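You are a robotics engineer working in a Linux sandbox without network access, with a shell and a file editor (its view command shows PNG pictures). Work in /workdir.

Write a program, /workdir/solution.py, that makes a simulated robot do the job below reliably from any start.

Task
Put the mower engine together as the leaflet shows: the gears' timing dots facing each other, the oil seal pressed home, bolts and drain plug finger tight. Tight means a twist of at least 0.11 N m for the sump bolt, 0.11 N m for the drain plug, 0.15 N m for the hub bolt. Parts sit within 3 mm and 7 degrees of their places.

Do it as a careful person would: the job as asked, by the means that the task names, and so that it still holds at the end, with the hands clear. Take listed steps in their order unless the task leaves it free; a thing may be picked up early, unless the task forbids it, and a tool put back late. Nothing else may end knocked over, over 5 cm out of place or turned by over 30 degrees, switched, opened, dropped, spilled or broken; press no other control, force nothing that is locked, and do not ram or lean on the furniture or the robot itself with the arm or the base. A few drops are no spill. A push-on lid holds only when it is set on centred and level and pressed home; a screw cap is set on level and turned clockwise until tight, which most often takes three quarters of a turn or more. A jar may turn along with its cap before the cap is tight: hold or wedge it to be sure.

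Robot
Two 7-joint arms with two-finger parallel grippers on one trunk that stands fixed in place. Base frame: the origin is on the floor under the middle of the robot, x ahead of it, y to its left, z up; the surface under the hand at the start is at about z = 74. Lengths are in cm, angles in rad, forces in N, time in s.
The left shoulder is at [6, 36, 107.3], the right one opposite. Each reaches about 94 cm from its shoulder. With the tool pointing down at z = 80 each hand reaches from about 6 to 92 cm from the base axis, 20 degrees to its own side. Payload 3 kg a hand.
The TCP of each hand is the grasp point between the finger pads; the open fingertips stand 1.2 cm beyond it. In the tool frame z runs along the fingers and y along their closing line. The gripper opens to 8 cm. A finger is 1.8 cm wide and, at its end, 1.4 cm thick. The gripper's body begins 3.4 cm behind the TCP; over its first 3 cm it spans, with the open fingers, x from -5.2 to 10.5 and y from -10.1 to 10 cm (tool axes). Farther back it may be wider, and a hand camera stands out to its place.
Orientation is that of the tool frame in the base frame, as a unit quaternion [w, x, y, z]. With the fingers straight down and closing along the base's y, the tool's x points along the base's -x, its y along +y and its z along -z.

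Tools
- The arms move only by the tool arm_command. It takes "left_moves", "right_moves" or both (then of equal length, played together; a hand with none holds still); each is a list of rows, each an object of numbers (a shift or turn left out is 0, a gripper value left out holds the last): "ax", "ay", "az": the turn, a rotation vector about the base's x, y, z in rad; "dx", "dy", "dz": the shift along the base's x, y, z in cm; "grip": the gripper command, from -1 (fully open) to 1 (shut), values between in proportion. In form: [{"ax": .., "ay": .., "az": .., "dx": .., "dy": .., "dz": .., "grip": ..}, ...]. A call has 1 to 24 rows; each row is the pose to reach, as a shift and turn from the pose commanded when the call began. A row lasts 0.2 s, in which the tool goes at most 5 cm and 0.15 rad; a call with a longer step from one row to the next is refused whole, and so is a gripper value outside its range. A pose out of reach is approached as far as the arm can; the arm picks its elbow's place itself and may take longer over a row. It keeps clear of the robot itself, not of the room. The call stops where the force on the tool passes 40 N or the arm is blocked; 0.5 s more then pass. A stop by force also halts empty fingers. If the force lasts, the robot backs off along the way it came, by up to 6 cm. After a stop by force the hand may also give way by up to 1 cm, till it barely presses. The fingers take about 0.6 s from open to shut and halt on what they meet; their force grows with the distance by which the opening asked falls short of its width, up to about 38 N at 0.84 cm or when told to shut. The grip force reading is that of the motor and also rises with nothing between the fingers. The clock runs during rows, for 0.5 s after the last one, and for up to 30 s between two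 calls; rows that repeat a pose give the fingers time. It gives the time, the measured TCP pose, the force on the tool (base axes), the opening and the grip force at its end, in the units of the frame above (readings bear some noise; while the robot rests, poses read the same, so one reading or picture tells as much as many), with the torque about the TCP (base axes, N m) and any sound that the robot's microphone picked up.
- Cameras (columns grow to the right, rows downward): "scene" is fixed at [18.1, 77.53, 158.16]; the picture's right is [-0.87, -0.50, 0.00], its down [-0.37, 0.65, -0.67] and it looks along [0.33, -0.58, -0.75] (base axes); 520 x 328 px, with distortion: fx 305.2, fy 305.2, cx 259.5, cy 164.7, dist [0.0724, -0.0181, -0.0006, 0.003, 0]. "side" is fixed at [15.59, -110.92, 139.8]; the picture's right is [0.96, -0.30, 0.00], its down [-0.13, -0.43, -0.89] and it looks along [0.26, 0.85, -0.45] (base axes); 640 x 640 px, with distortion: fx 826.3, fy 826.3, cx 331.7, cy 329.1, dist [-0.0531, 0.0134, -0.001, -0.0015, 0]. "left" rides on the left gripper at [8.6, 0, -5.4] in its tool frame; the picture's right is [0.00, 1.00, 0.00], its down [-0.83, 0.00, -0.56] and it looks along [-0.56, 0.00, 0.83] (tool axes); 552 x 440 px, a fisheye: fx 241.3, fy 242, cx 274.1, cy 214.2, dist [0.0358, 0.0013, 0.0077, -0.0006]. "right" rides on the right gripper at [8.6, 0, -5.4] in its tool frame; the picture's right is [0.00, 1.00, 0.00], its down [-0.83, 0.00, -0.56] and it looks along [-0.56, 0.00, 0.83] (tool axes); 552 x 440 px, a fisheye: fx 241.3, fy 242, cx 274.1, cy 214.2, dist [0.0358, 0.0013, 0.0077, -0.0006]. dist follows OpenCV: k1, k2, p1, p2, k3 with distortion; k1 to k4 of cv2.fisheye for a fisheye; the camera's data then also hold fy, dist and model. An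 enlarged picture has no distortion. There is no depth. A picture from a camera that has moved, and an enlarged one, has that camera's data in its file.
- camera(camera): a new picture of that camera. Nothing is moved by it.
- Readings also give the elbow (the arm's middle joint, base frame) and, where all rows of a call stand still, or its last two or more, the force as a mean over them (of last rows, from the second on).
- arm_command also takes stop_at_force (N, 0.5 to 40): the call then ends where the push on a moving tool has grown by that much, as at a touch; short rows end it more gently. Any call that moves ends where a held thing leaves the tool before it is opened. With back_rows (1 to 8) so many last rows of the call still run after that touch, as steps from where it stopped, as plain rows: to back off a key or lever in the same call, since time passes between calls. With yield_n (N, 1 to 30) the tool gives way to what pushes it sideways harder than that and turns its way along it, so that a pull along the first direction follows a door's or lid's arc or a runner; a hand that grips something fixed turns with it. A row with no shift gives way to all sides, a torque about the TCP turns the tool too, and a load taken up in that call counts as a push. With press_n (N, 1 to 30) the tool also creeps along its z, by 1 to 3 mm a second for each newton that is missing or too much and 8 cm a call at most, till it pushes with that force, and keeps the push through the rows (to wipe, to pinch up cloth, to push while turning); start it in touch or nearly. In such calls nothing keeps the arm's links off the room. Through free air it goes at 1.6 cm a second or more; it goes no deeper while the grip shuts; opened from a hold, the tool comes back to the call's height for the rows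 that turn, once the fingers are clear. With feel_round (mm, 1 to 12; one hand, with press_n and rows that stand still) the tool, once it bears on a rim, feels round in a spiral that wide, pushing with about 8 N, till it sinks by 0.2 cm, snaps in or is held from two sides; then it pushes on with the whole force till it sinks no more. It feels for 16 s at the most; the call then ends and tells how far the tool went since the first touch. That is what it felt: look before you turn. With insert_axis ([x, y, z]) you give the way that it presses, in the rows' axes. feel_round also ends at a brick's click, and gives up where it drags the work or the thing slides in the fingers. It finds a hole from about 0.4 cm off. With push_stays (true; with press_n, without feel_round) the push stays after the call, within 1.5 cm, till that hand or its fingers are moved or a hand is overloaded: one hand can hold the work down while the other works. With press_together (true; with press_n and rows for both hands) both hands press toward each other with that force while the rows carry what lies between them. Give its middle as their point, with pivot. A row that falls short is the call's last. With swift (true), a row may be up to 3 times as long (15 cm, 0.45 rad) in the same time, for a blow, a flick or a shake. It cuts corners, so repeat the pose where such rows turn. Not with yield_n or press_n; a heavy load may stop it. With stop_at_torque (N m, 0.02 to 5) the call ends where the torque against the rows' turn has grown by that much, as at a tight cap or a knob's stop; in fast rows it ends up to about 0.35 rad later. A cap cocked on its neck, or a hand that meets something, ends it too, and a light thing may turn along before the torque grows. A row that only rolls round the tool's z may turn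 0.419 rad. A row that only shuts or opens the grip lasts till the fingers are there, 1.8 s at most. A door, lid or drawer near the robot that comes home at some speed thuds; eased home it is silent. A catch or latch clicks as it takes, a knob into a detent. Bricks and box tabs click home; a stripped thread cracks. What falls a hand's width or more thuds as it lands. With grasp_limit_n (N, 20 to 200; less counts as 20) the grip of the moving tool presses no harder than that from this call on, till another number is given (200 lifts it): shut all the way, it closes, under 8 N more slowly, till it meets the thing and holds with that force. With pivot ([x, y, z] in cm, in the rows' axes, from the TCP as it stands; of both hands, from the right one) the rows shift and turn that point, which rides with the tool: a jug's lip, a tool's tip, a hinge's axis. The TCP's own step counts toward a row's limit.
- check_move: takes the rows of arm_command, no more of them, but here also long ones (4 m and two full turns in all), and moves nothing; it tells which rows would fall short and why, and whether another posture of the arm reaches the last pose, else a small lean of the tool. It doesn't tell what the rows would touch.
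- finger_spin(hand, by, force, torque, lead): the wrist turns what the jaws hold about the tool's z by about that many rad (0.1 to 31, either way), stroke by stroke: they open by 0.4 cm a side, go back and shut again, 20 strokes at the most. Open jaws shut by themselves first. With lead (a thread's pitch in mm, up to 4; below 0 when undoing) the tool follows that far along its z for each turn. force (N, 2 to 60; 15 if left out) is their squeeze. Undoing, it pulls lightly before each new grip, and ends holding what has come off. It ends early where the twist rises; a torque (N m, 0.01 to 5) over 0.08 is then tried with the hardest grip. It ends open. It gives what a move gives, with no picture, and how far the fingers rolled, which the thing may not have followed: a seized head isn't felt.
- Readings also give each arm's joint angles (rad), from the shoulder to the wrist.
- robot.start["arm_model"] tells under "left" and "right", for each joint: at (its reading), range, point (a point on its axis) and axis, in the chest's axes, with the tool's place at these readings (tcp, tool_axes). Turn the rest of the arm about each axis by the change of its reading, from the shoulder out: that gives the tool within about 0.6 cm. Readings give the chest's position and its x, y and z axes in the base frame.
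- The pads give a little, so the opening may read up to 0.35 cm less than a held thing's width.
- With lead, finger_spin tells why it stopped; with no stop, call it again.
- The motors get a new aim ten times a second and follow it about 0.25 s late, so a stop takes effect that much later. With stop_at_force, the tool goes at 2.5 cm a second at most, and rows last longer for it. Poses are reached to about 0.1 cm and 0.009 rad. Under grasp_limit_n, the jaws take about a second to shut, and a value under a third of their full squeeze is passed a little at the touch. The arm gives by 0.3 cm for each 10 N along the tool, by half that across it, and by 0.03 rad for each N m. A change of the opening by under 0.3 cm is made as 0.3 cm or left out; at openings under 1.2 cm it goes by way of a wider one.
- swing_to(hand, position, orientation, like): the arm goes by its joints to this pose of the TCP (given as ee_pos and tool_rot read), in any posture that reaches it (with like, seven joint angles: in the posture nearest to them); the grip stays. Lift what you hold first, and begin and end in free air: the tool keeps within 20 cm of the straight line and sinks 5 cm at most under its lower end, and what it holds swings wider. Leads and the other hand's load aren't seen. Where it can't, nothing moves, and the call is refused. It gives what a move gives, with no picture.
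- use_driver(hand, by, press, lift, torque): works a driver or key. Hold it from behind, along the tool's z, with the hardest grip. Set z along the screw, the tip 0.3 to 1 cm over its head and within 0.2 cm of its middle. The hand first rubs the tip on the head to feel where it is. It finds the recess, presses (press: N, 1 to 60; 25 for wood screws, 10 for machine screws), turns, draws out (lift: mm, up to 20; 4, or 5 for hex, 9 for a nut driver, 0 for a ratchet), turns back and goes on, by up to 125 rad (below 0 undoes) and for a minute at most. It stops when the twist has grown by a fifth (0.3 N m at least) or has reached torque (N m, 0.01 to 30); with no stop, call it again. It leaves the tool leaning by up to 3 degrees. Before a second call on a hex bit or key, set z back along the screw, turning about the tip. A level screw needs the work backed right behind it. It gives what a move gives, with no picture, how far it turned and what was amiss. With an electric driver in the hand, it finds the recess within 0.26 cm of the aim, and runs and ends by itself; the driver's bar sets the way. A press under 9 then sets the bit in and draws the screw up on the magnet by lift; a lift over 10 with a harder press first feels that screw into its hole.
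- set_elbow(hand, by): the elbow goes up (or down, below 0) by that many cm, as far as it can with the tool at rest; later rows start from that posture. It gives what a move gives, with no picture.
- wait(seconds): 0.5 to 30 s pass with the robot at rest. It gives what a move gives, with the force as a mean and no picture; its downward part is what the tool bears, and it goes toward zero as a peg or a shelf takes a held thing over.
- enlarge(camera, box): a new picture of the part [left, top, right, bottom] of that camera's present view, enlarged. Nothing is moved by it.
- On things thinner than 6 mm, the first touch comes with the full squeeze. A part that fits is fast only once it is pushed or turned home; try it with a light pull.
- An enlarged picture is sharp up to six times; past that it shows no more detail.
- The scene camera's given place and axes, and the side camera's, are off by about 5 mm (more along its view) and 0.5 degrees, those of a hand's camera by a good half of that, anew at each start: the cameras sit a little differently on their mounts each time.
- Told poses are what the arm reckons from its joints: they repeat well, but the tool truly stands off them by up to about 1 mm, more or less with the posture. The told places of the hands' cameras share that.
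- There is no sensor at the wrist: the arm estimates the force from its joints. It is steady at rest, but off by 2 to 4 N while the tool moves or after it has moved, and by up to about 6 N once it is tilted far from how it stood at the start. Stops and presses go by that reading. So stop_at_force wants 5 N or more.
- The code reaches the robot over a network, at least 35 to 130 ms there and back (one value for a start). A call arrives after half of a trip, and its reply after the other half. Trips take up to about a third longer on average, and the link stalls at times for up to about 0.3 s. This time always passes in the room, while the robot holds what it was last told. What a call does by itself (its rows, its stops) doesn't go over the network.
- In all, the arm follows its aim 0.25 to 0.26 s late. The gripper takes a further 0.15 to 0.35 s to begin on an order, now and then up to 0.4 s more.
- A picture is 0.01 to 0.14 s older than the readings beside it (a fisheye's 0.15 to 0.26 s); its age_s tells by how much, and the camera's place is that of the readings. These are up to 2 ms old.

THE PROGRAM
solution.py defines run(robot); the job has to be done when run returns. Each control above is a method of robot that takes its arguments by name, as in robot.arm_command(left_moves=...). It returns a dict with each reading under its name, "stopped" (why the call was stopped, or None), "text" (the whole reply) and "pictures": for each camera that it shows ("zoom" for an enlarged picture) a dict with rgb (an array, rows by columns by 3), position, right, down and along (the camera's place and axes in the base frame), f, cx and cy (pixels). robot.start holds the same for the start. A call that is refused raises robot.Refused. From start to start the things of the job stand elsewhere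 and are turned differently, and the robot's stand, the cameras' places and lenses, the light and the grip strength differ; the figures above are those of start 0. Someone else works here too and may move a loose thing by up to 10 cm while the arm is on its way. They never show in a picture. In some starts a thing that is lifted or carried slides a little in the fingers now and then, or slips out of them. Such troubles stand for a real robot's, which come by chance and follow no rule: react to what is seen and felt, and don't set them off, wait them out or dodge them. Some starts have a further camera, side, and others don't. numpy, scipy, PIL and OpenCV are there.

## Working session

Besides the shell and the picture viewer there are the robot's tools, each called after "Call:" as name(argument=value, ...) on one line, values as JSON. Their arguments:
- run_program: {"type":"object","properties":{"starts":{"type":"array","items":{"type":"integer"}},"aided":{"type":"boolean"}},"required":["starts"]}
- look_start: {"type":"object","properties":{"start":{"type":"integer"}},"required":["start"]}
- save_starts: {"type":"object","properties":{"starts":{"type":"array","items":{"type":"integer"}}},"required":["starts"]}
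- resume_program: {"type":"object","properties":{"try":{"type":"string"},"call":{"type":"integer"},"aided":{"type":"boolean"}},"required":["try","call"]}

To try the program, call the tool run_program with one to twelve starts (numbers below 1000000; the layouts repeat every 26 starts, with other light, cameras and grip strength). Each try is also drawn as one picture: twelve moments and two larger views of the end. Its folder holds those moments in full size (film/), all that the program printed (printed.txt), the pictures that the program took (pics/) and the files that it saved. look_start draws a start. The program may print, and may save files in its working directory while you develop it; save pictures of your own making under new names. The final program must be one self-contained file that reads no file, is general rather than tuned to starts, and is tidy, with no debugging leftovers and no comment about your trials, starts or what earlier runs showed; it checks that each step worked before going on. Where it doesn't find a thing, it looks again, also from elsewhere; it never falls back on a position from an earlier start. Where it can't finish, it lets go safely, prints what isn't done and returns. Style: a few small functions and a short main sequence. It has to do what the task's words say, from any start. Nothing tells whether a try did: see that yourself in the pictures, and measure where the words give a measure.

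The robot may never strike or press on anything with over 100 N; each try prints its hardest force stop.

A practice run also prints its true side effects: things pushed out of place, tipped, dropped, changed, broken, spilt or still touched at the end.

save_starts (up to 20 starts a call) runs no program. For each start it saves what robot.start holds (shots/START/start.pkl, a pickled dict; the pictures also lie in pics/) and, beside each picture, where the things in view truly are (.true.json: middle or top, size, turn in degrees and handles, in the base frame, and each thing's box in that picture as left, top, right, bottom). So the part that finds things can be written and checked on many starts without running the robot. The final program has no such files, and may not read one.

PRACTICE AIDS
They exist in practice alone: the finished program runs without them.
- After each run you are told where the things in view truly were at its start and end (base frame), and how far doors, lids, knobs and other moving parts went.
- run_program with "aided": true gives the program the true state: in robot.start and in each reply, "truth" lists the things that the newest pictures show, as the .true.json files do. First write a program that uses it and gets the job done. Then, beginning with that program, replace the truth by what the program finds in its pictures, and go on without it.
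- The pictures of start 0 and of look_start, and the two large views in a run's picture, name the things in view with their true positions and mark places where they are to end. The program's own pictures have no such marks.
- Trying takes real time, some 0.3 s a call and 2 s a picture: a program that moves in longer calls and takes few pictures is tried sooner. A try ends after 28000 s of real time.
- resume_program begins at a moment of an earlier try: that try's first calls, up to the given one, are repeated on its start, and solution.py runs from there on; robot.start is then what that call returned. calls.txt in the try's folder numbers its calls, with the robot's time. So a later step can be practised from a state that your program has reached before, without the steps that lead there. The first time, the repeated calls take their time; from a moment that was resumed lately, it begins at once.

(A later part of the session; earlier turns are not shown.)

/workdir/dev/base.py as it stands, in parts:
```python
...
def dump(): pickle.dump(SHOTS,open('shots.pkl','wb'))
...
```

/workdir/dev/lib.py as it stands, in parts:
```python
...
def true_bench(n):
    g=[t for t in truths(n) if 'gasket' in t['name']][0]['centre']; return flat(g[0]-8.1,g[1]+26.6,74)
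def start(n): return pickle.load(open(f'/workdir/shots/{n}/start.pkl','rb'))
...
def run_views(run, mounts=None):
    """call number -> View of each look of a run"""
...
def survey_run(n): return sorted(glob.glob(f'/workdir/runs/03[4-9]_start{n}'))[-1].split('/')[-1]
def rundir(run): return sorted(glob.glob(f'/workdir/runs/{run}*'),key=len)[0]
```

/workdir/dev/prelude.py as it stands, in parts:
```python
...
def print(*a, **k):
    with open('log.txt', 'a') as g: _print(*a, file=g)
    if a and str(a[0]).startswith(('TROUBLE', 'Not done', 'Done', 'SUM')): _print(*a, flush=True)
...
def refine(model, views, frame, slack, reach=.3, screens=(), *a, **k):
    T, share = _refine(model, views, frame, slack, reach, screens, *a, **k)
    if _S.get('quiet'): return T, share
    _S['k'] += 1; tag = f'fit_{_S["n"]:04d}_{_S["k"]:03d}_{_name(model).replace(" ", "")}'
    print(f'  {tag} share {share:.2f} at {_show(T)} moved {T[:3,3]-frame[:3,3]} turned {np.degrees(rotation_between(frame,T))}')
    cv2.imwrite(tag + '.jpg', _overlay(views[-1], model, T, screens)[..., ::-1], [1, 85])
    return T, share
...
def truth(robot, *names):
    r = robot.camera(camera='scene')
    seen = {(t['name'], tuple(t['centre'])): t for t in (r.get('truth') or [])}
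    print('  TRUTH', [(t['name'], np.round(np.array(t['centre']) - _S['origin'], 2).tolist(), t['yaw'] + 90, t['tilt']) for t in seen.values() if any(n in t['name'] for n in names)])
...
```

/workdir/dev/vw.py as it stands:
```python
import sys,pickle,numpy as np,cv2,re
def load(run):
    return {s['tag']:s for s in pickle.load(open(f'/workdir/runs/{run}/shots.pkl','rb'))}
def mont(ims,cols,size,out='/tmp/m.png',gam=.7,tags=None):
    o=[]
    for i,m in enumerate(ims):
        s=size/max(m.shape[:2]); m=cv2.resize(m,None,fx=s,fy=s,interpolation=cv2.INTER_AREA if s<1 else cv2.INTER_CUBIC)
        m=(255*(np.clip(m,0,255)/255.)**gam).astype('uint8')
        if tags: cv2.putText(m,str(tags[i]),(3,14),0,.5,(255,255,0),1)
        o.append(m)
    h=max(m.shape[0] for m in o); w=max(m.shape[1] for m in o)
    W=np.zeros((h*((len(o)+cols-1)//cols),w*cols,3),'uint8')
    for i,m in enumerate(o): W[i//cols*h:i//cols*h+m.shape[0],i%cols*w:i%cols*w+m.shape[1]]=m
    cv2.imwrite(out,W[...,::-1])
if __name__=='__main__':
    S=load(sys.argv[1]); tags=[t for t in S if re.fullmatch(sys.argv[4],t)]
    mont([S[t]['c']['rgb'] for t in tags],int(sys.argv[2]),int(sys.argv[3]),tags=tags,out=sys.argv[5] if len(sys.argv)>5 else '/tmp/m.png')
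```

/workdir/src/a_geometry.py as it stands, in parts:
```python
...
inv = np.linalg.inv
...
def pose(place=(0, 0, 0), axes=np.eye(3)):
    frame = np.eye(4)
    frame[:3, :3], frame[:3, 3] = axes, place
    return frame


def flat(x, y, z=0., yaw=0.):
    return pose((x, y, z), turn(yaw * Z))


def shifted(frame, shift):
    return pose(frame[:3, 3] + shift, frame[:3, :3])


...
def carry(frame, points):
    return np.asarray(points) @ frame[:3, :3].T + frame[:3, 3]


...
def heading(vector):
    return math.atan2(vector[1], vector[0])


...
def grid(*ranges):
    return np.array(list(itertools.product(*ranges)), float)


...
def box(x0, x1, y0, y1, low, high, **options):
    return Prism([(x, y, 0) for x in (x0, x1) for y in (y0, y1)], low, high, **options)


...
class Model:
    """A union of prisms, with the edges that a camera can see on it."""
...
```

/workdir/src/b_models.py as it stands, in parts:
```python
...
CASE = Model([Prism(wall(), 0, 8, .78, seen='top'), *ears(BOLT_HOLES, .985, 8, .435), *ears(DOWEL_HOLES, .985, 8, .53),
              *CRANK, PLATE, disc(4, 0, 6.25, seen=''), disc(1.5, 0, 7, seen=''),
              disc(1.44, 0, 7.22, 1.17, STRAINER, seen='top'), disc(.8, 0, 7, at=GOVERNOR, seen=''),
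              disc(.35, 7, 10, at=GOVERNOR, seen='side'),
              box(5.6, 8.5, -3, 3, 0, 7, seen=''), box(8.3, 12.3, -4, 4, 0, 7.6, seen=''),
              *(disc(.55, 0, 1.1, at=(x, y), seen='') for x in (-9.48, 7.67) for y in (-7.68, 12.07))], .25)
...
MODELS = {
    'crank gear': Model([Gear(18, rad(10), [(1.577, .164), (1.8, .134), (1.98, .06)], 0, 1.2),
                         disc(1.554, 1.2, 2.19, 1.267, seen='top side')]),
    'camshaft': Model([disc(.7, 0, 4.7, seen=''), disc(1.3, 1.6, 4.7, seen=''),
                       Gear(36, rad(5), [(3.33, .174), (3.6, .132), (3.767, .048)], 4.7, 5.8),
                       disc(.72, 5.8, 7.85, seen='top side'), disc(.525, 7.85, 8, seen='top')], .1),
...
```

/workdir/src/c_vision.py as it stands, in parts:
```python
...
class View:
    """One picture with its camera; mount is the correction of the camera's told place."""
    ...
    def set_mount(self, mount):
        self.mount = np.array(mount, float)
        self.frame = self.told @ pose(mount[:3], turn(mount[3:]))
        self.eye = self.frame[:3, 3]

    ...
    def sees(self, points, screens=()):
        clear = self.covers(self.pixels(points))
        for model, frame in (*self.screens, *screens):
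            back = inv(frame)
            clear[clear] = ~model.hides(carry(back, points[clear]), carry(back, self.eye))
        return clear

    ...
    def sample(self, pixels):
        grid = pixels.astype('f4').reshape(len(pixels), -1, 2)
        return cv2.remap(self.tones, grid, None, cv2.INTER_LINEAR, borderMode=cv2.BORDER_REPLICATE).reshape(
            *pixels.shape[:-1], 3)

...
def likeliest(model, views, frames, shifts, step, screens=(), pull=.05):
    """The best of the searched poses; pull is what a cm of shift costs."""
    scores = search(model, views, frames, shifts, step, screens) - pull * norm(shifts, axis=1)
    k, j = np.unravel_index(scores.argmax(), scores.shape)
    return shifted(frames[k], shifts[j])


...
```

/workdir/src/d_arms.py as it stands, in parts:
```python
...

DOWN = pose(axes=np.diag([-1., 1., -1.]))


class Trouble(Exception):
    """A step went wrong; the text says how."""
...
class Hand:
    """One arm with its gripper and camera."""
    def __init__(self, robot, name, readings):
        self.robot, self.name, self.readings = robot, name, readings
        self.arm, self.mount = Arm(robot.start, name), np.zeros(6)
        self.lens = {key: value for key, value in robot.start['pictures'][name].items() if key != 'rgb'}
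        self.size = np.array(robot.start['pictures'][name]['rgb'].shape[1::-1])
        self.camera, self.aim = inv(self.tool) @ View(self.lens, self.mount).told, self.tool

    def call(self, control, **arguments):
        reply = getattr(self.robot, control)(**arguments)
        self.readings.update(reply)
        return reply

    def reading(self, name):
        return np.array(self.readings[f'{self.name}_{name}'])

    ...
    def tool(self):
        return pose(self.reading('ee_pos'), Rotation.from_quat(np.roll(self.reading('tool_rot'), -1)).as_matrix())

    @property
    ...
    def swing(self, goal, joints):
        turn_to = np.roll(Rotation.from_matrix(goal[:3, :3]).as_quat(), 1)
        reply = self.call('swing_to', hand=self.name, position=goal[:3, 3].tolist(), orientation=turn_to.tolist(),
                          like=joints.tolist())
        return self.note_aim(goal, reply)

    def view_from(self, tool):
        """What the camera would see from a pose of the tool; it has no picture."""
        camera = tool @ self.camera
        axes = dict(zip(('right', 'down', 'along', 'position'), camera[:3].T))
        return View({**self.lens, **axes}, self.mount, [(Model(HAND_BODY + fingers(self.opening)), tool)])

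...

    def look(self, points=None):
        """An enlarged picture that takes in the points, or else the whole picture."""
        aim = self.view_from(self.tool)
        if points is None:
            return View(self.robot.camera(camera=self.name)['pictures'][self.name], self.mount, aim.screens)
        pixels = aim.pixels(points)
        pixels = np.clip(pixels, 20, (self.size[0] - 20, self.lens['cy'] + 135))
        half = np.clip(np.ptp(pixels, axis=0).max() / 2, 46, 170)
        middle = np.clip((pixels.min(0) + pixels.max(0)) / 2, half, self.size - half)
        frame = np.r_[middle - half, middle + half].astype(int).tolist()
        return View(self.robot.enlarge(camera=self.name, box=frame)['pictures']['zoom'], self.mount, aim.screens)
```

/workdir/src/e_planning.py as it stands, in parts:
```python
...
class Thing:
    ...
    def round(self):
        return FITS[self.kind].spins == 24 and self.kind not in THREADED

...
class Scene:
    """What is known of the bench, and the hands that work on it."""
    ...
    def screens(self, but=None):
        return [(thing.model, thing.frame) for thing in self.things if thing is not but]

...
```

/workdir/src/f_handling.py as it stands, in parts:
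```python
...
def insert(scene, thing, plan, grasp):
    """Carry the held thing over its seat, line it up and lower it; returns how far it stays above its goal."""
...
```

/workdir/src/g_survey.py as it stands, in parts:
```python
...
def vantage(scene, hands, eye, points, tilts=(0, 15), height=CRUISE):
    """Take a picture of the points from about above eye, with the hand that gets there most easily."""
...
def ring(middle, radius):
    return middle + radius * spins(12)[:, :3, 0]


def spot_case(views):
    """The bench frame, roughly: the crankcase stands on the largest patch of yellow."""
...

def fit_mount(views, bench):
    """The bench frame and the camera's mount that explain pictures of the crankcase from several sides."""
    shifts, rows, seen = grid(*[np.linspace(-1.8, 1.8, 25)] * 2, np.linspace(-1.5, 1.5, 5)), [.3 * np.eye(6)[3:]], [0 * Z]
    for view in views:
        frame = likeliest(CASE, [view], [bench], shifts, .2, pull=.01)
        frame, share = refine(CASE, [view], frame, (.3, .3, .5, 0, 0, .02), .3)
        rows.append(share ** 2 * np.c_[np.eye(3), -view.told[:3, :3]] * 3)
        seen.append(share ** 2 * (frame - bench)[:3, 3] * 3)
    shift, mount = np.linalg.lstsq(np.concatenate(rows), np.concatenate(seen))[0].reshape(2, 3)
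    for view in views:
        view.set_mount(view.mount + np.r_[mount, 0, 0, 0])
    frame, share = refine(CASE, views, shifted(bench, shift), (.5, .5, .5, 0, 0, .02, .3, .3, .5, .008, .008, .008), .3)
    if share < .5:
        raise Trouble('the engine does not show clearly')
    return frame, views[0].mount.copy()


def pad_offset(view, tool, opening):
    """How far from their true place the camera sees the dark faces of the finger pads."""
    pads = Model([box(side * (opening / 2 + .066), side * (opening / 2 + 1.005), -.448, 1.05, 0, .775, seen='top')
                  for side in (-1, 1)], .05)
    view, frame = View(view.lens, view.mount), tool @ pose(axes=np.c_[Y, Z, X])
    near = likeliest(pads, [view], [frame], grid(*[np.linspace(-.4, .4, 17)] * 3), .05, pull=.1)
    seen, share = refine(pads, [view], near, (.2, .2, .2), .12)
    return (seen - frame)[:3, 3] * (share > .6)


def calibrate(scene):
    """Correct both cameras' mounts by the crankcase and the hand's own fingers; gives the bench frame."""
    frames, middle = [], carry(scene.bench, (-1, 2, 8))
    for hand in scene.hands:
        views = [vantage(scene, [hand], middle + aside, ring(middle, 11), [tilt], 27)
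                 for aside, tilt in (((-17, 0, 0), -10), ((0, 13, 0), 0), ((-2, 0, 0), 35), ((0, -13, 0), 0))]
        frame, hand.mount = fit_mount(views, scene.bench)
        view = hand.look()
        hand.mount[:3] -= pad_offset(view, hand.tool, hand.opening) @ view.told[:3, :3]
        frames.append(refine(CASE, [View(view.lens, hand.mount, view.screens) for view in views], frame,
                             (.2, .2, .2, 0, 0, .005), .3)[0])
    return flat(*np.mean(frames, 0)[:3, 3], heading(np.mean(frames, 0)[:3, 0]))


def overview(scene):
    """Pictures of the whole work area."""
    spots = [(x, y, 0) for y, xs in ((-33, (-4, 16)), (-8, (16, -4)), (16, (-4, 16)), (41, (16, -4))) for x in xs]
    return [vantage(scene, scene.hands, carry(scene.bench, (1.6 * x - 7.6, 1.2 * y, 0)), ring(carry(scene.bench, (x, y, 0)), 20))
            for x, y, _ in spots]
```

```bash
cd /workdir; python3 - <<'E'
p='/workdir/src/g_survey.py'; s=open(p).read()
a=s.index('def fit_mount'); b=s.index('def overview')
s=s[:a]+'''def fit_mount(views, bench):
    """The bench frame from pictures of the crankcase from several sides; corrects the views' mount."""
    shifts, rows, seen = grid(*[np.linspace(-1.8, 1.8, 25)] * 2, np.linspace(-1.5, 1.5, 5)), [.3 * np.eye(6)[3:]], [0 * Z]
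    for view in views:
        frame = likeliest(CASE, [view], [bench], shifts, .2, pull=.01)
        frame, share = refine(CASE, [view], frame, (.3, .3, .5, 0, 0, .02), .3)
        rows.append(3 * share ** 2 * np.c_[np.eye(3), -view.told[:3, :3]])
        seen.append(3 * share ** 2 * (frame - bench)[:3, 3])
    shift, mount = np.linalg.lstsq(np.concatenate(rows), np.concatenate(seen))[0].reshape(2, 3)
    for view in views:
        view.set_mount(view.mount + np.r_[mount, 0, 0, 0])
    frame, share = refine(CASE, views, shifted(bench, shift), (.5, .5, .5, 0, 0, .02, .3, .3, .5, .008, .008, .008), .3)
    if share < .5:
        raise Trouble('the engine does not show clearly')
    return frame


def pad_offset(view, tool, opening):
    """How far from their true place the camera sees the dark faces of the finger pads."""
    pads = Model([box(side * (opening / 2 + .066), side * (opening / 2 + 1.005), -.448, 1.05, 0, .775, seen='top')
                  for side in (-1, 1)], .05)
    frame = tool @ pose(axes=np.c_[Y, Z, X])
    near = likeliest(pads, [view], [frame], grid(*[np.linspace(-.4, .4, 17)] * 3), .05, pull=.1)
    seen, share = refine(pads, [view], near, (.2, .2, .2), .12)
    return (seen - frame)[:3, 3] * (share > .6)


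def calibrate(scene):
    """Correct both cameras' mounts by the crankcase and the hand's own fingers; gives the bench frame."""
    frames, middle = [], carry(scene.bench, (-1, 2, 8))
    for hand in scene.hands:
        views = [vantage(scene, [hand], middle + aside, ring(middle, 11), [tilt], 27)
                 for aside, tilt in (((-17, 0, 0), -10), ((0, 13, 0), 0), ((-2, 0, 0), 35), ((0, -13, 0), 0))]
        frame, whole = fit_mount(views, scene.bench), hand.look()
        for _ in range(5):
            offset = pad_offset(View(whole.lens, views[0].mount), hand.tool, hand.opening)
            views[0].mount[:3] -= offset @ whole.told[:3, :3]
            frame = refine(CASE, views, frame, (.2, .2, .2, 0, 0, .005, 0, 0, 0, .005, .005, .005), .2)[0]
        hand.mount = views[0].mount
        frames.append(frame)
    return flat(*np.mean(frames, 0)[:3, 3], heading(np.mean(frames, 0)[:3, 0]))


'''+s[b:]
open(p,'w').write(s)
E
cat > /tmp/a.py <<'E'
import sys; sys.path.insert(0,'/workdir/dev')
from lib import *
cal=pickle.load(open('/tmp/cal.pkl','rb')); out={}; res=[]
for (n,h),(T,m) in cal.items():
    vs=list(run_views(survey_run(n)).values()); views=[v for v in vs[2:10] if v.hand==h]
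    whole=[v for v in vs[:2] if v.hand==h][0]
    for w in views: w.set_mount(m)
    for _ in range(5):
        d = pad_offset(View(whole.lens, views[0].mount), whole.tool, 8.)
        views[0].mount[:3] -= d @ whole.told[:3, :3]
        T,sh = refine(CASE, views, T, (.2, .2, .2, 0, 0, .005, 0, 0, 0, .005, .005, .005), .2)
    out[n,h]=(T,views[0].mount); res.append(T[:3,3]-true_bench(n)[:3,3])
    print(n,h,d,round(sh,2),res[-1],round(np.degrees(heading(T[:3,0])),2),views[0].mount[:3],views[0].mount[3:]*1e3)
print(np.mean(res,0),np.std(res,0))
pickle.dump(out,open('/tmp/cal2.pkl','wb'))
E
python3 /tmp/a.py
```

```text
0 left [-0.    -0.001 -0.001] 0.8 [-0.048 -0.063 -0.039] 0.03 [ 0.391 -0.17   0.273] [ 7.112 -4.346 -3.629]
0 right [-0.     0.    -0.001] 0.81 [-0.026 -0.04  -0.017] -0.01 [ 0.034 -0.07  -0.044] [ 0.553 -1.604 -1.649]
1 left [-0.001 -0.001  0.   ] 0.8 [-0.069 -0.105  0.   ] 0.08 [-0.185  0.333 -0.038] [ 6.596 -2.557 -1.682]
1 right [ 0.    -0.001 -0.   ] 0.85 [-0.029  0.061 -0.034] -0.14 [0.648 0.269 0.432] [ 2.286 -7.431  3.068]
2 left [-0.    -0.    -0.001] 0.85 [-0.092  0.04  -0.019] -0.01 [ 0.411  0.481 -0.926] [ 5.346 -3.298  2.261]
2 right [-0.001  0.001 -0.   ] 0.84 [-0.044  0.156 -0.042] 0.04 [ 0.153 -0.254 -0.267] [ 1.26  -4.649  2.632]
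3 left [0. 0. 0.] 0.88 [ 0.067  0.015 -0.055] 0.1 [-0.082  0.033 -0.203] [-2.205  0.71   0.374]
4 left [ 0.     0.001 -0.   ] 0.76 [0.046 0.078 0.025] 0.05 [ 0.009 -0.089 -0.066] [-3.167 -2.801 -3.035]
4 right [-0.001 -0.001  0.001] 0.86 [ 0.027 -0.01  -0.088] 0.09 [-0.033  0.265 -0.086] [-2.843 -4.139  1.466]
5 left [-0.    -0.001  0.001] 0.72 [ 0.049 -0.109  0.025] -0.16 [ 0.101 -0.008  0.221] [-13.919 -11.184   2.537]
5 right [-0. -0. -0.] 0.85 [-0.038  0.064  0.053] 0.31 [0.044 0.002 0.236] [ 2.103 -3.491 -0.098]
6 left [-0.002 -0.001  0.001] 0.77 [-0.102 -0.054 -0.081] -0.13 [-0.001  0.174 -0.559] [ 2.572  3.788 -0.158]
7 left [ 0.    -0.     0.001] 0.8 [ 0.024 -0.073 -0.07 ] 0.01 [ 0.004 -0.228  0.31 ] [-10.303   1.848   0.71 ]
8 left [ 0. -0.  0.] 0.82 [-0.007  0.01  -0.063] 0.06 [-0.39   0.119  0.389] [-10.21    0.593  -1.776]
8 right [-0.  0.  0.] 0.88 [0.075 0.062 0.005] 0.19 [ 0.161 -0.107 -0.207] [-2.436  0.288 -0.339]
9 left [-0.     0.002  0.001] 0.81 [ 0.13   0.054 -0.089] 0.26 [-0.277  0.313 -0.284] [-3.422  1.665 -1.701]
9 right [ 0.  0. -0.] 0.89 [ 0.115 -0.057 -0.027] -0.02 [ 0.038 -0.094  0.587] [4.469 1.964 5.081]
10 left [-0.    -0.    -0.001] 0.85 [-0.094 -0.005 -0.042] -0.08 [-0.156  0.005 -0.198] [10.197  1.182  2.943]
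11 left [-0.     0.001 -0.001] 0.79 [-0.106  0.116 -0.023] 0.05 [-0.166  0.113  0.111] [ 1.844  1.34  -1.32 ]
11 right [0.    0.001 0.   ] 0.84 [-0.01   0.083 -0.002] -0.14 [-0.048  0.165  0.055] [-3.222  3.818 -3.056]
12 left [-0.001  0.002 -0.   ] 0.65 [ 0.042 -0.04   0.011] 0.31 [-0.269  0.255 -0.23 ] [ 1.575  4.979 -3.32 ]
12 right [-0.     0.002 -0.   ] 0.83 [ 0.057 -0.021  0.051] 0.22 [-0.194  0.058 -0.139] [-2.315  4.694 -3.275]
[-0.002  0.007 -0.024] [0.068 0.07  0.041]
```

```bash
cd /workdir
cat > /tmp/a.py <<'E'
import sys; sys.path.insert(0,'/workdir/dev')
from lib import *
for n in (0,5,12):
    vs=list(run_views(survey_run(n)).values())
    for h in ('left','right'):
        P=np.array([(inv(v.tool)@v.told)[:3,3] for v in vs if v.hand==h]); print(n,h,'first',P[0],'mean',P.mean(0),'sd',P.std(0))
for n in range(13):
    s=start(n); r=type('R',(),{'start':s})
    print(n,[Hand(r,h,dict(s)).camera[:3,3] for h in ('left','right')], Hand(r,'left',dict(s)).camera[:3,2])
E
python3 /tmp/a.py
```

```text
0 left first [ 8.71 -0.08 -5.34] mean [ 8.62  -0.039 -5.353] sd [0.068 0.051 0.034]
0 right first [ 8.67 -0.03 -5.44] mean [ 8.617  0.014 -5.431] sd [0.032 0.032 0.021]
5 left first [ 8.549 -0.087 -5.317] mean [ 8.561 -0.01  -5.335] sd [0.051 0.054 0.025]
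5 right first [ 8.599 -0.073 -5.387] mean [ 8.627 -0.009 -5.391] sd [0.024 0.041 0.023]
12 left first [ 8.599  0.103 -5.324] mean [ 8.648  0.028 -5.308] sd [0.048 0.082 0.015]
12 right first [ 8.59   0.043 -5.4  ] mean [ 8.606  0.003 -5.413] sd [0.032 0.039 0.011]
0 [array([ 8.7 , -0.08, -5.35]), array([ 8.67, -0.03, -5.45])] [-0.563  0.     0.827]
1 [array([ 8.689, -0.07 , -5.297]), array([ 8.66 , -0.013, -5.4  ])] [-0.562  0.001  0.827]
2 [array([ 8.66 , -0.013, -5.27 ]), array([ 8.67 , -0.003, -5.4  ])] [-0.562  0.001  0.827]
3 [array([ 8.55,  0.05, -5.35]), array([ 8.559,  0.01 , -5.417])] [-0.562 -0.     0.827]
4 [array([ 8.52,  0.01, -5.29]), array([ 8.56 , -0.023, -5.43 ])] [-0.563  0.002  0.827]
5 [array([ 8.569, -0.077, -5.317]), array([ 8.599, -0.043, -5.397])] [-0.562  0.     0.827]
6 [array([ 8.69, -0.02, -5.31]), array([ 8.62,  0.01, -5.4 ])] [-0.562 -0.001  0.827]
7 [array([ 8.53 , -0.027, -5.34 ]), array([ 8.551,  0.004, -5.423])] [-0.562 -0.     0.827]
8 [array([ 8.531,  0.002, -5.323]), array([ 8.6 ,  0.01, -5.41])] [-0.563  0.001  0.826]
9 [array([ 8.52, -0.01, -5.32]), array([ 8.57 ,  0.003, -5.41 ])] [-0.562  0.001  0.827]
10 [array([ 8.689,  0.049, -5.357]), array([ 8.659,  0.007, -5.397])] [-0.562  0.002  0.827]
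11 [array([ 8.65 ,  0.099, -5.32 ]), array([ 8.59 ,  0.056, -5.42 ])] [-0.562  0.001  0.827]
12 [array([ 8.589,  0.113, -5.324]), array([ 8.59 ,  0.033, -5.4  ])] [-0.56  -0.001  0.828]
```

```bash
cd /workdir; cat > /tmp/a.py <<'E'
import sys; sys.path.insert(0,'/workdir/dev')
from lib import *
for n in (0,12):
    vs=list(run_views(survey_run(n)).values())
    for h in ('left','right'):
        for v in vs:
            if v.hand==h: print(n,h,v.call,v.tool[:3,3].round(0),v.told[:3,3]-carry(v.tool,(8.6,0,-5.4)))
print(start(0)['text'][:1500])
E
python3 /tmp/a.py | cut -c1-220 | head -60
```

```text
0 left 1 [ 61.  19. 110.] [-0.11 -0.08 -0.06]
0 left 6 [ 44.   5. 101.] [-0.079 -0.053 -0.05 ]
0 left 10 [ 60.  13. 101.] [-0.062 -0.06  -0.108]
0 left 14 [ 47.   2. 101.] [-0.068 -0.037 -0.052]
0 left 18 [ 44.  -4. 101.] [-0.02  -0.068 -0.054]
0 left 51 [ 71.  45. 108.] [-0.073 -0.054 -0.025]
0 left 53 [ 47.  48. 108.] [-0.072 -0.017 -0.064]
0 right 2 [ 49. -20. 111.] [-0.07 -0.03  0.04]
0 right 23 [ 43.   9. 101.] [-0.048 -0.001  0.047]
0 right 27 [ 60.  13. 101.] [-0.022 -0.017  0.026]
0 right 31 [ 47.   6. 101.] [-0.061 -0.009  0.043]
0 right 35 [ 44.  -4. 101.] [-0.028 -0.026  0.039]
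0 right 38 [ 39. -30. 108.] [-0.039 -0.063  0.025]
0 right 40 [ 67. -31. 108.] [-0.039 -0.042  0.05 ]
0 right 42 [ 65.  -4. 108.] [-0.031 -0.006  0.023]
0 right 44 [ 39.   0. 108.] [-0.051 -0.043 -0.005]
0 right 46 [ 36.  16. 108.] [-0.04  -0.011  0.021]
0 right 48 [ 65.  18. 108.] [-0.017  0.013  0.031]
12 left 1 [ 65.  22. 116.] [ 0.002  0.104 -0.076]
12 left 6 [ 54.   5. 101.] [ 0.008  0.108 -0.096]
12 left 10 [ 69.  13. 101.] [ 0.036  0.12  -0.079]
12 left 14 [ 56.   3. 101.] [ 0.032  0.1   -0.059]
12 left 18 [ 54.  -4. 101.] [ 0.06   0.09  -0.078]
12 left 49 [ 78.  16. 108.] [ 0.022  0.086 -0.066]
12 left 51 [ 81.  45. 108.] [ 0.02   0.154 -0.077]
12 left 53 [ 57.  48. 108.] [-0.066  0.124 -0.119]
12 right 2 [ 54. -26. 114.] [0.01  0.043 0.   ]
12 right 23 [ 53.   9. 101.] [-0.005  0.019  0.006]
12 right 27 [ 66.  10. 101.] [0.039 0.047 0.005]
12 right 31 [ 56.   7. 101.] [0.056 0.039 0.031]
12 right 35 [ 58.  -1. 101.] [0.022 0.038 0.029]
12 right 38 [ 49. -30. 108.] [-0.017  0.045  0.024]
12 right 40 [ 77. -31. 108.] [ 0.009 -0.051  0.034]
12 right 42 [ 75.  -4. 108.] [0.047 0.018 0.018]
12 right 44 [ 49.   0. 108.] [0.031 0.046 0.003]
12 right 46 [ 53.  16. 108.] [0.027 0.038 0.009]
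t: 0.0
left_ee_pos: [61.08, 18.92, 110.09]
left_tool_rot: [0.0, 0.0, 1.0, 0.0]
left_wrist_force: [0.0, 0.0, 0.0]
left_ft_torque: [0.0, 0.0, 0.0]
left_opening: 7.99
left_grasp_force: 0.1
left_joint angles: [0.211, 0.066, 0.093, 1.908, -0.007, 1.168, 0.305]
left_elbow: [15.9, 33.09, 138.3]
right_ee_pos: [49.42, -19.69, 110.58]
right_tool_rot: [0.0, 0.0, 1.0, 0.0]
right_wrist_force: [0.0, 0.0, 0.0]
right_ft_torque: [0.0, 0.0, 0.0]
right_opening: 7.99
right_grasp_force: 0.0
right_joint angles: [0.204, -0.281, 0.145, 2.281, 0.044, 1.138, 0.325]
right_elbow: [4.9, -34.98, 139.89]
chest position: [-0.01, -0.01, 107.3]
chest axes: [[1.0, 0.0, 0.0], [0.0, 1.0, 0.0], [0.0, 0.0, 1.0]]
```

```bash
cd /workdir; python3 - <<'E'
p='/workdir/src/d_arms.py'; s=open(p).read()
s=s.replace('''DOWN = pose(axes=np.diag([-1., 1., -1.]))
''','''DOWN = pose(axes=np.diag([-1., 1., -1.]))
CAMERA_PLACE = (8.6, 0, -5.4)
''')
s=s.replace('''        self.camera, self.aim = inv(self.tool) @ View(self.lens, self.mount).told, self.tool
''','''        self.offset, told = np.zeros(3), View(self.lens, self.mount).told
        self.offset = told[:3, 3] - carry(self.tool, CAMERA_PLACE)
        self.camera, self.aim = inv(self.tool) @ told, self.tool
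''')
s=s.replace('''        return pose(self.reading('ee_pos'), Rotation.from_quat(np.roll(self.reading('tool_rot'), -1)).as_matrix())
''','''        """The tool's pose, as the camera's told place has it."""
        axes = Rotation.from_quat(np.roll(self.reading('tool_rot'), -1)).as_matrix()
        return pose(self.reading('ee_pos') + self.offset, axes)
''')
s=s.replace('''        reply = self.call('swing_to', hand=self.name, position=goal[:3, 3].tolist(), orientation=turn_to.tolist(),
                          like=joints.tolist())''','''        reply = self.call('swing_to', hand=self.name, position=(goal[:3, 3] - self.offset).tolist(),
                          orientation=turn_to.tolist(), like=joints.tolist())''')
a=s.index('    def look(self')
s=s[:a]+'''    def look(self, points=None):
        """An enlarged picture that takes in the points, or else the whole picture."""
        aim = self.view_from(self.tool)
        if points is None:
            picture = self.call('camera', camera=self.name)['pictures'][self.name]
        else:
            pixels = np.clip(aim.pixels(points), 20, (self.size[0] - 20, self.lens['cy'] + 135))
            half = np.clip(np.ptp(pixels, axis=0).max() / 2, 46, 170)
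            middle = np.clip((pixels.min(0) + pixels.max(0)) / 2, half, self.size - half)
            frame = np.r_[middle - half, middle + half].astype(int).tolist()
            picture = self.call('enlarge', camera=self.name, box=frame)['pictures']['zoom']
        drift = picture['position'] - carry(self.tool, CAMERA_PLACE)
        self.offset, self.aim = self.offset + drift, shifted(self.aim, drift / 2)
        return View(picture, self.mount, self.view_from(self.tool).screens)
'''
open(p,'w').write(s)
E
cat > /tmp/b.py <<'E'
import sys; sys.path.insert(0,'/workdir/dev')
from lib import *
cal=pickle.load(open('/tmp/cal.pkl','rb')); res=[]
for (n,h),(T,m) in cal.items():
    vs=list(run_views(survey_run(n)).values())
    v=[v for v in vs[:2] if v.hand==h][0]; tool=shifted(v.tool,v.told[:3,3]-carry(v.tool,CAMERA_PLACE))
    d=pad_offset(View(v.lens,m),tool,8.)@tool[:3,:3]
    res.append(np.r_[d,T[2,3]-74,T[2,3]-74+d[2]]); print(n,h,res[-1])
print(np.mean(res,0),np.std(res,0))
E
python3 /tmp/b.py | tail -12; sed -n 1,12p runs/035_start0/calls.txt; python3 -c "
import json;print(json.load(open('/workdir/runs/035_start0/pics/'+sorted(__import__('os').listdir('/workdir/runs/035_start0/pics'))[8])))"
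```

```text
6 left [-0.028 -0.016  0.1   -0.228 -0.128]
7 left [-0.035 -0.007  0.004 -0.118 -0.114]
8 left [-0.018  0.007 -0.033 -0.115 -0.147]
8 right [-0.024 -0.011  0.012 -0.003  0.009]
9 left [-0.003  0.002  0.067 -0.207 -0.139]
9 right [-0.036 -0.004  0.015 -0.044 -0.029]
10 left [-0.068  0.037  0.303 -0.33  -0.027]
11 left [-0.017  0.003 -0.032 -0.035 -0.067]
11 right [-0.065 -0.04   0.085 -0.069  0.016]
12 left [-0.002 -0.032  0.2   -0.15   0.05 ]
12 right [-0.028 -0.033  0.082 -0.021  0.062]
[-0.026 -0.013  0.063 -0.113 -0.05 ] [0.032 0.019 0.084 0.076 0.063]
1 0.1 s camera
2 0.2 s camera
3 6.5 s swing_to
4 8.1 s swing_to
5 9.6 s arm_command
6 9.7 s enlarge
7 11.5 s arm_command
8 13.5 s swing_to
9 15.1 s arm_command
10 15.1 s enlarge
11 17.0 s arm_command
12 19.4 s swing_to
{'position': [52.37, 18.84, 115.43], 'right': [0.0005, 1.0, 0.0002], 'down': [0.8268, -0.0006, 0.5624], 'along': [0.5624, -0.0002, -0.8268], 'f': 241.3, 'cx': 274.1, 'cy': 214.2, 'fy': 242.0, 'dist': [0.0358, 0.0013, 0.0077, -0.0006], 'model': 'fisheye', 'age_s': 0.168}
```

```bash
cd /workdir; sed -i 's/-.448, 1.05, 0, .775, seen/-.5, 1, 0, .75, seen/' src/g_survey.py
cat > dev/svy.py <<'E'
"""survey test data: calibrated views + truths"""
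from lib import *
NAMES={'crank gear':'crank gear','camshaft':'camshaft','governor gear':'governor gear','governor spool':'spool','oil strainer':'strainer','thrust washer':'washer','dowel pin':'dowel','sump gasket':'gasket','sump cover':'cover','drive pulley':'pulley','drive hub':'hub','oil seal':'seal','sump bolt':'sump bolt','hub bolt':'hub bolt','drain plug':'drain plug'}
def run_truths(run):
    T={}
    with open(rundir(run)+'/truth.pkl','rb') as f:
        while True:
            try:
                for t in pickle.load(f)[1]: T[(t['name'],tuple(t['centre']))]=t
            except EOFError: return list(T.values())
def survey_data(n):
    p=f'/tmp/svy_{survey_run(n)}.pkl'; vs=list(run_views(survey_run(n)).values())
    if not os.path.exists(p):
        B=spot_case(vs[:2])[0]; mounts={}; Ts=[]
        for h in ('left','right'):
            views=[v for v in vs[2:11] if v.hand==h and 'model' not in v.lens and v.tool[2,3]<104]; whole=[v for v in vs[:2] if v.hand==h][0]
            for v in views: v.set_mount(np.zeros(6))
            T=fit_mount(views,B); tool=shifted(whole.tool,whole.told[:3,3]-carry(whole.tool,CAMERA_PLACE))
            for _ in range(5):
                views[0].mount[:3]-=pad_offset(View(whole.lens,views[0].mount),tool,8.)@whole.told[:3,:3]
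                T,sh=refine(CASE,views,T,(.2,.2,.2,0,0,.005,0,0,0,.005,.005,.005),.2)
            mounts[h]=views[0].mount; Ts.append(T); print(n,h,round(sh,2),T[:3,3]-true_bench(n)[:3,3])
        pickle.dump((flat(*np.mean(Ts,0)[:3,3],heading(np.mean(Ts,0)[:3,0])),mounts),open(p,'wb'))
    B,mounts=pickle.load(open(p,'rb'))
    for v in vs: v.set_mount(mounts[v.hand])
    r=type('R',(),{'start':start(n)}); hands=[Hand(r,h,dict(r.start)) for h in ('left','right')]
    return Scene(hands,B),vs[-8:],run_truths(survey_run(n))
DONE=(0,2,4,5,9,11,12)
E
cat > /tmp/a.py <<'E'
import sys; sys.path.insert(0,'/workdir/dev')
from svy import *
H=collections.defaultdict(list)
for n in DONE:
    sc,V,TT=survey_data(n)
    if n==0: print(sorted({t['name'] for t in TT})); print([t for t in TT if 'leaf' in t['name'] or 'hub bolt' in t['name']])
    for v in V:
        L=np.log(v.tones); hue=L[...,:2]-L[...,1:]; g=(hue[...,0]<-.03)&(hue[...,1]>.02); ref=np.median(hue[g],0); H['table'].append(np.r_[ref,np.median(L[...,1][g])]); lum=np.median(L[...,1][g])
        for t in TT:
            k=NAMES.get(t['name'])
            if not k or k=='gasket': continue
            m=MODELS[k]; c=np.array(t['centre'])
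            if t['tilt']>20: P=c[None]+.2*Z
            else:
                top=max(m.prisms,key=lambda p:p.high if k not in('camshaft','cover','hub') else p.radius+p.high/10); r=top.radius-(top.wall or top.radius)/2 if k!='cover' else 3.5
                P=ring(c+(top.high-m.height/2)*Z,r)
            if v.sees(P,sc.screens()).all() :
                l=np.log(v.sample(v.pixels(P)[:,None]))[:,0]; H[k].append(np.r_[np.median(l[:,:2]-l[:,1:],0),np.median(l[:,1])-lum])
for k,a in H.items(): print(f'{k:14s}',len(a),np.median(a,0),np.percentile(a,5,axis=0),np.percentile(a,95,axis=0))
E
python3 /tmp/a.py
```

```text
0 left 0.85 [-0.039 -0.062 -0.059]
0 right 0.78 [-0.036 -0.046  0.043]
['camshaft', 'crank gear', 'dowel pin', 'drive hub', 'drive pulley', 'governor gear', 'governor spool', 'oil seal', 'oil strainer', 'sump bolt', 'sump cover', 'sump gasket', 'thrust washer']
[]
2 left 0.85 [-0.085  0.038 -0.075]
2 right 0.82 [-0.044  0.153  0.028]
4 left 0.83 [ 0.084  0.085 -0.044]
4 right 0.87 [ 0.017 -0.014 -0.039]
5 left 0.82 [ 0.038 -0.104 -0.04 ]
5 right 0.86 [-0.04   0.065  0.057]
9 left 0.86 [ 0.112  0.049 -0.119]
9 right 0.89 [ 0.111 -0.059  0.011]
11 left 0.81 [-0.11   0.111 -0.02 ]
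11 right 0.81 [-0.031  0.076  0.062]
12 left 0.66 [ 0.065  0.05  -0.013]
12 right 0.81 [ 0.045 -0.027  0.09 ]
table          56 [-0.115  0.098  2.417] [-0.142  0.041  1.991] [-0.084  0.133  2.518]
strainer       15 [0.165 0.353 0.156] [ 0.049  0.147 -0.003] [0.195 0.401 0.32 ]
washer         14 [0.16  0.331 0.111] [0.13  0.288 0.008] [0.192 0.385 0.227]
dowel          25 [0.011 0.033 0.168] [-0.015 -0.009 -0.063] [0.043 0.079 0.383]
sump bolt      46 [ 0.109  0.44  -0.022] [ 0.074  0.347 -0.155] [0.147 0.51  0.243]
governor gear  16 [-0.245 -0.242 -0.081] [-0.275 -0.271 -0.183] [-0.154 -0.198 -0.008]
spool          19 [0.28  0.42  0.081] [ 0.156  0.278 -0.026] [0.374 0.808 0.158]
seal           19 [ 0.265  0.124 -0.197] [ 0.223  0.081 -0.379] [ 0.319  0.172 -0.04 ]
camshaft       12 [0.064 0.167 0.202] [0.028 0.1   0.066] [0.083 0.199 0.408]
pulley         14 [ 0.022  0.01  -0.272] [-0.002 -0.044 -0.385] [ 0.057  0.041 -0.123]
hub            13 [ 0.614 -0.006 -0.252] [ 0.363 -0.064 -0.463] [ 0.746  0.036 -0.026]
crank gear     14 [ 0.     0.027 -0.097] [-0.029 -0.011 -0.214] [0.033 0.059 0.019]
cover          12 [0.017 0.033 0.092] [-0.002 -0.015  0.034] [0.047 0.058 0.166]
```

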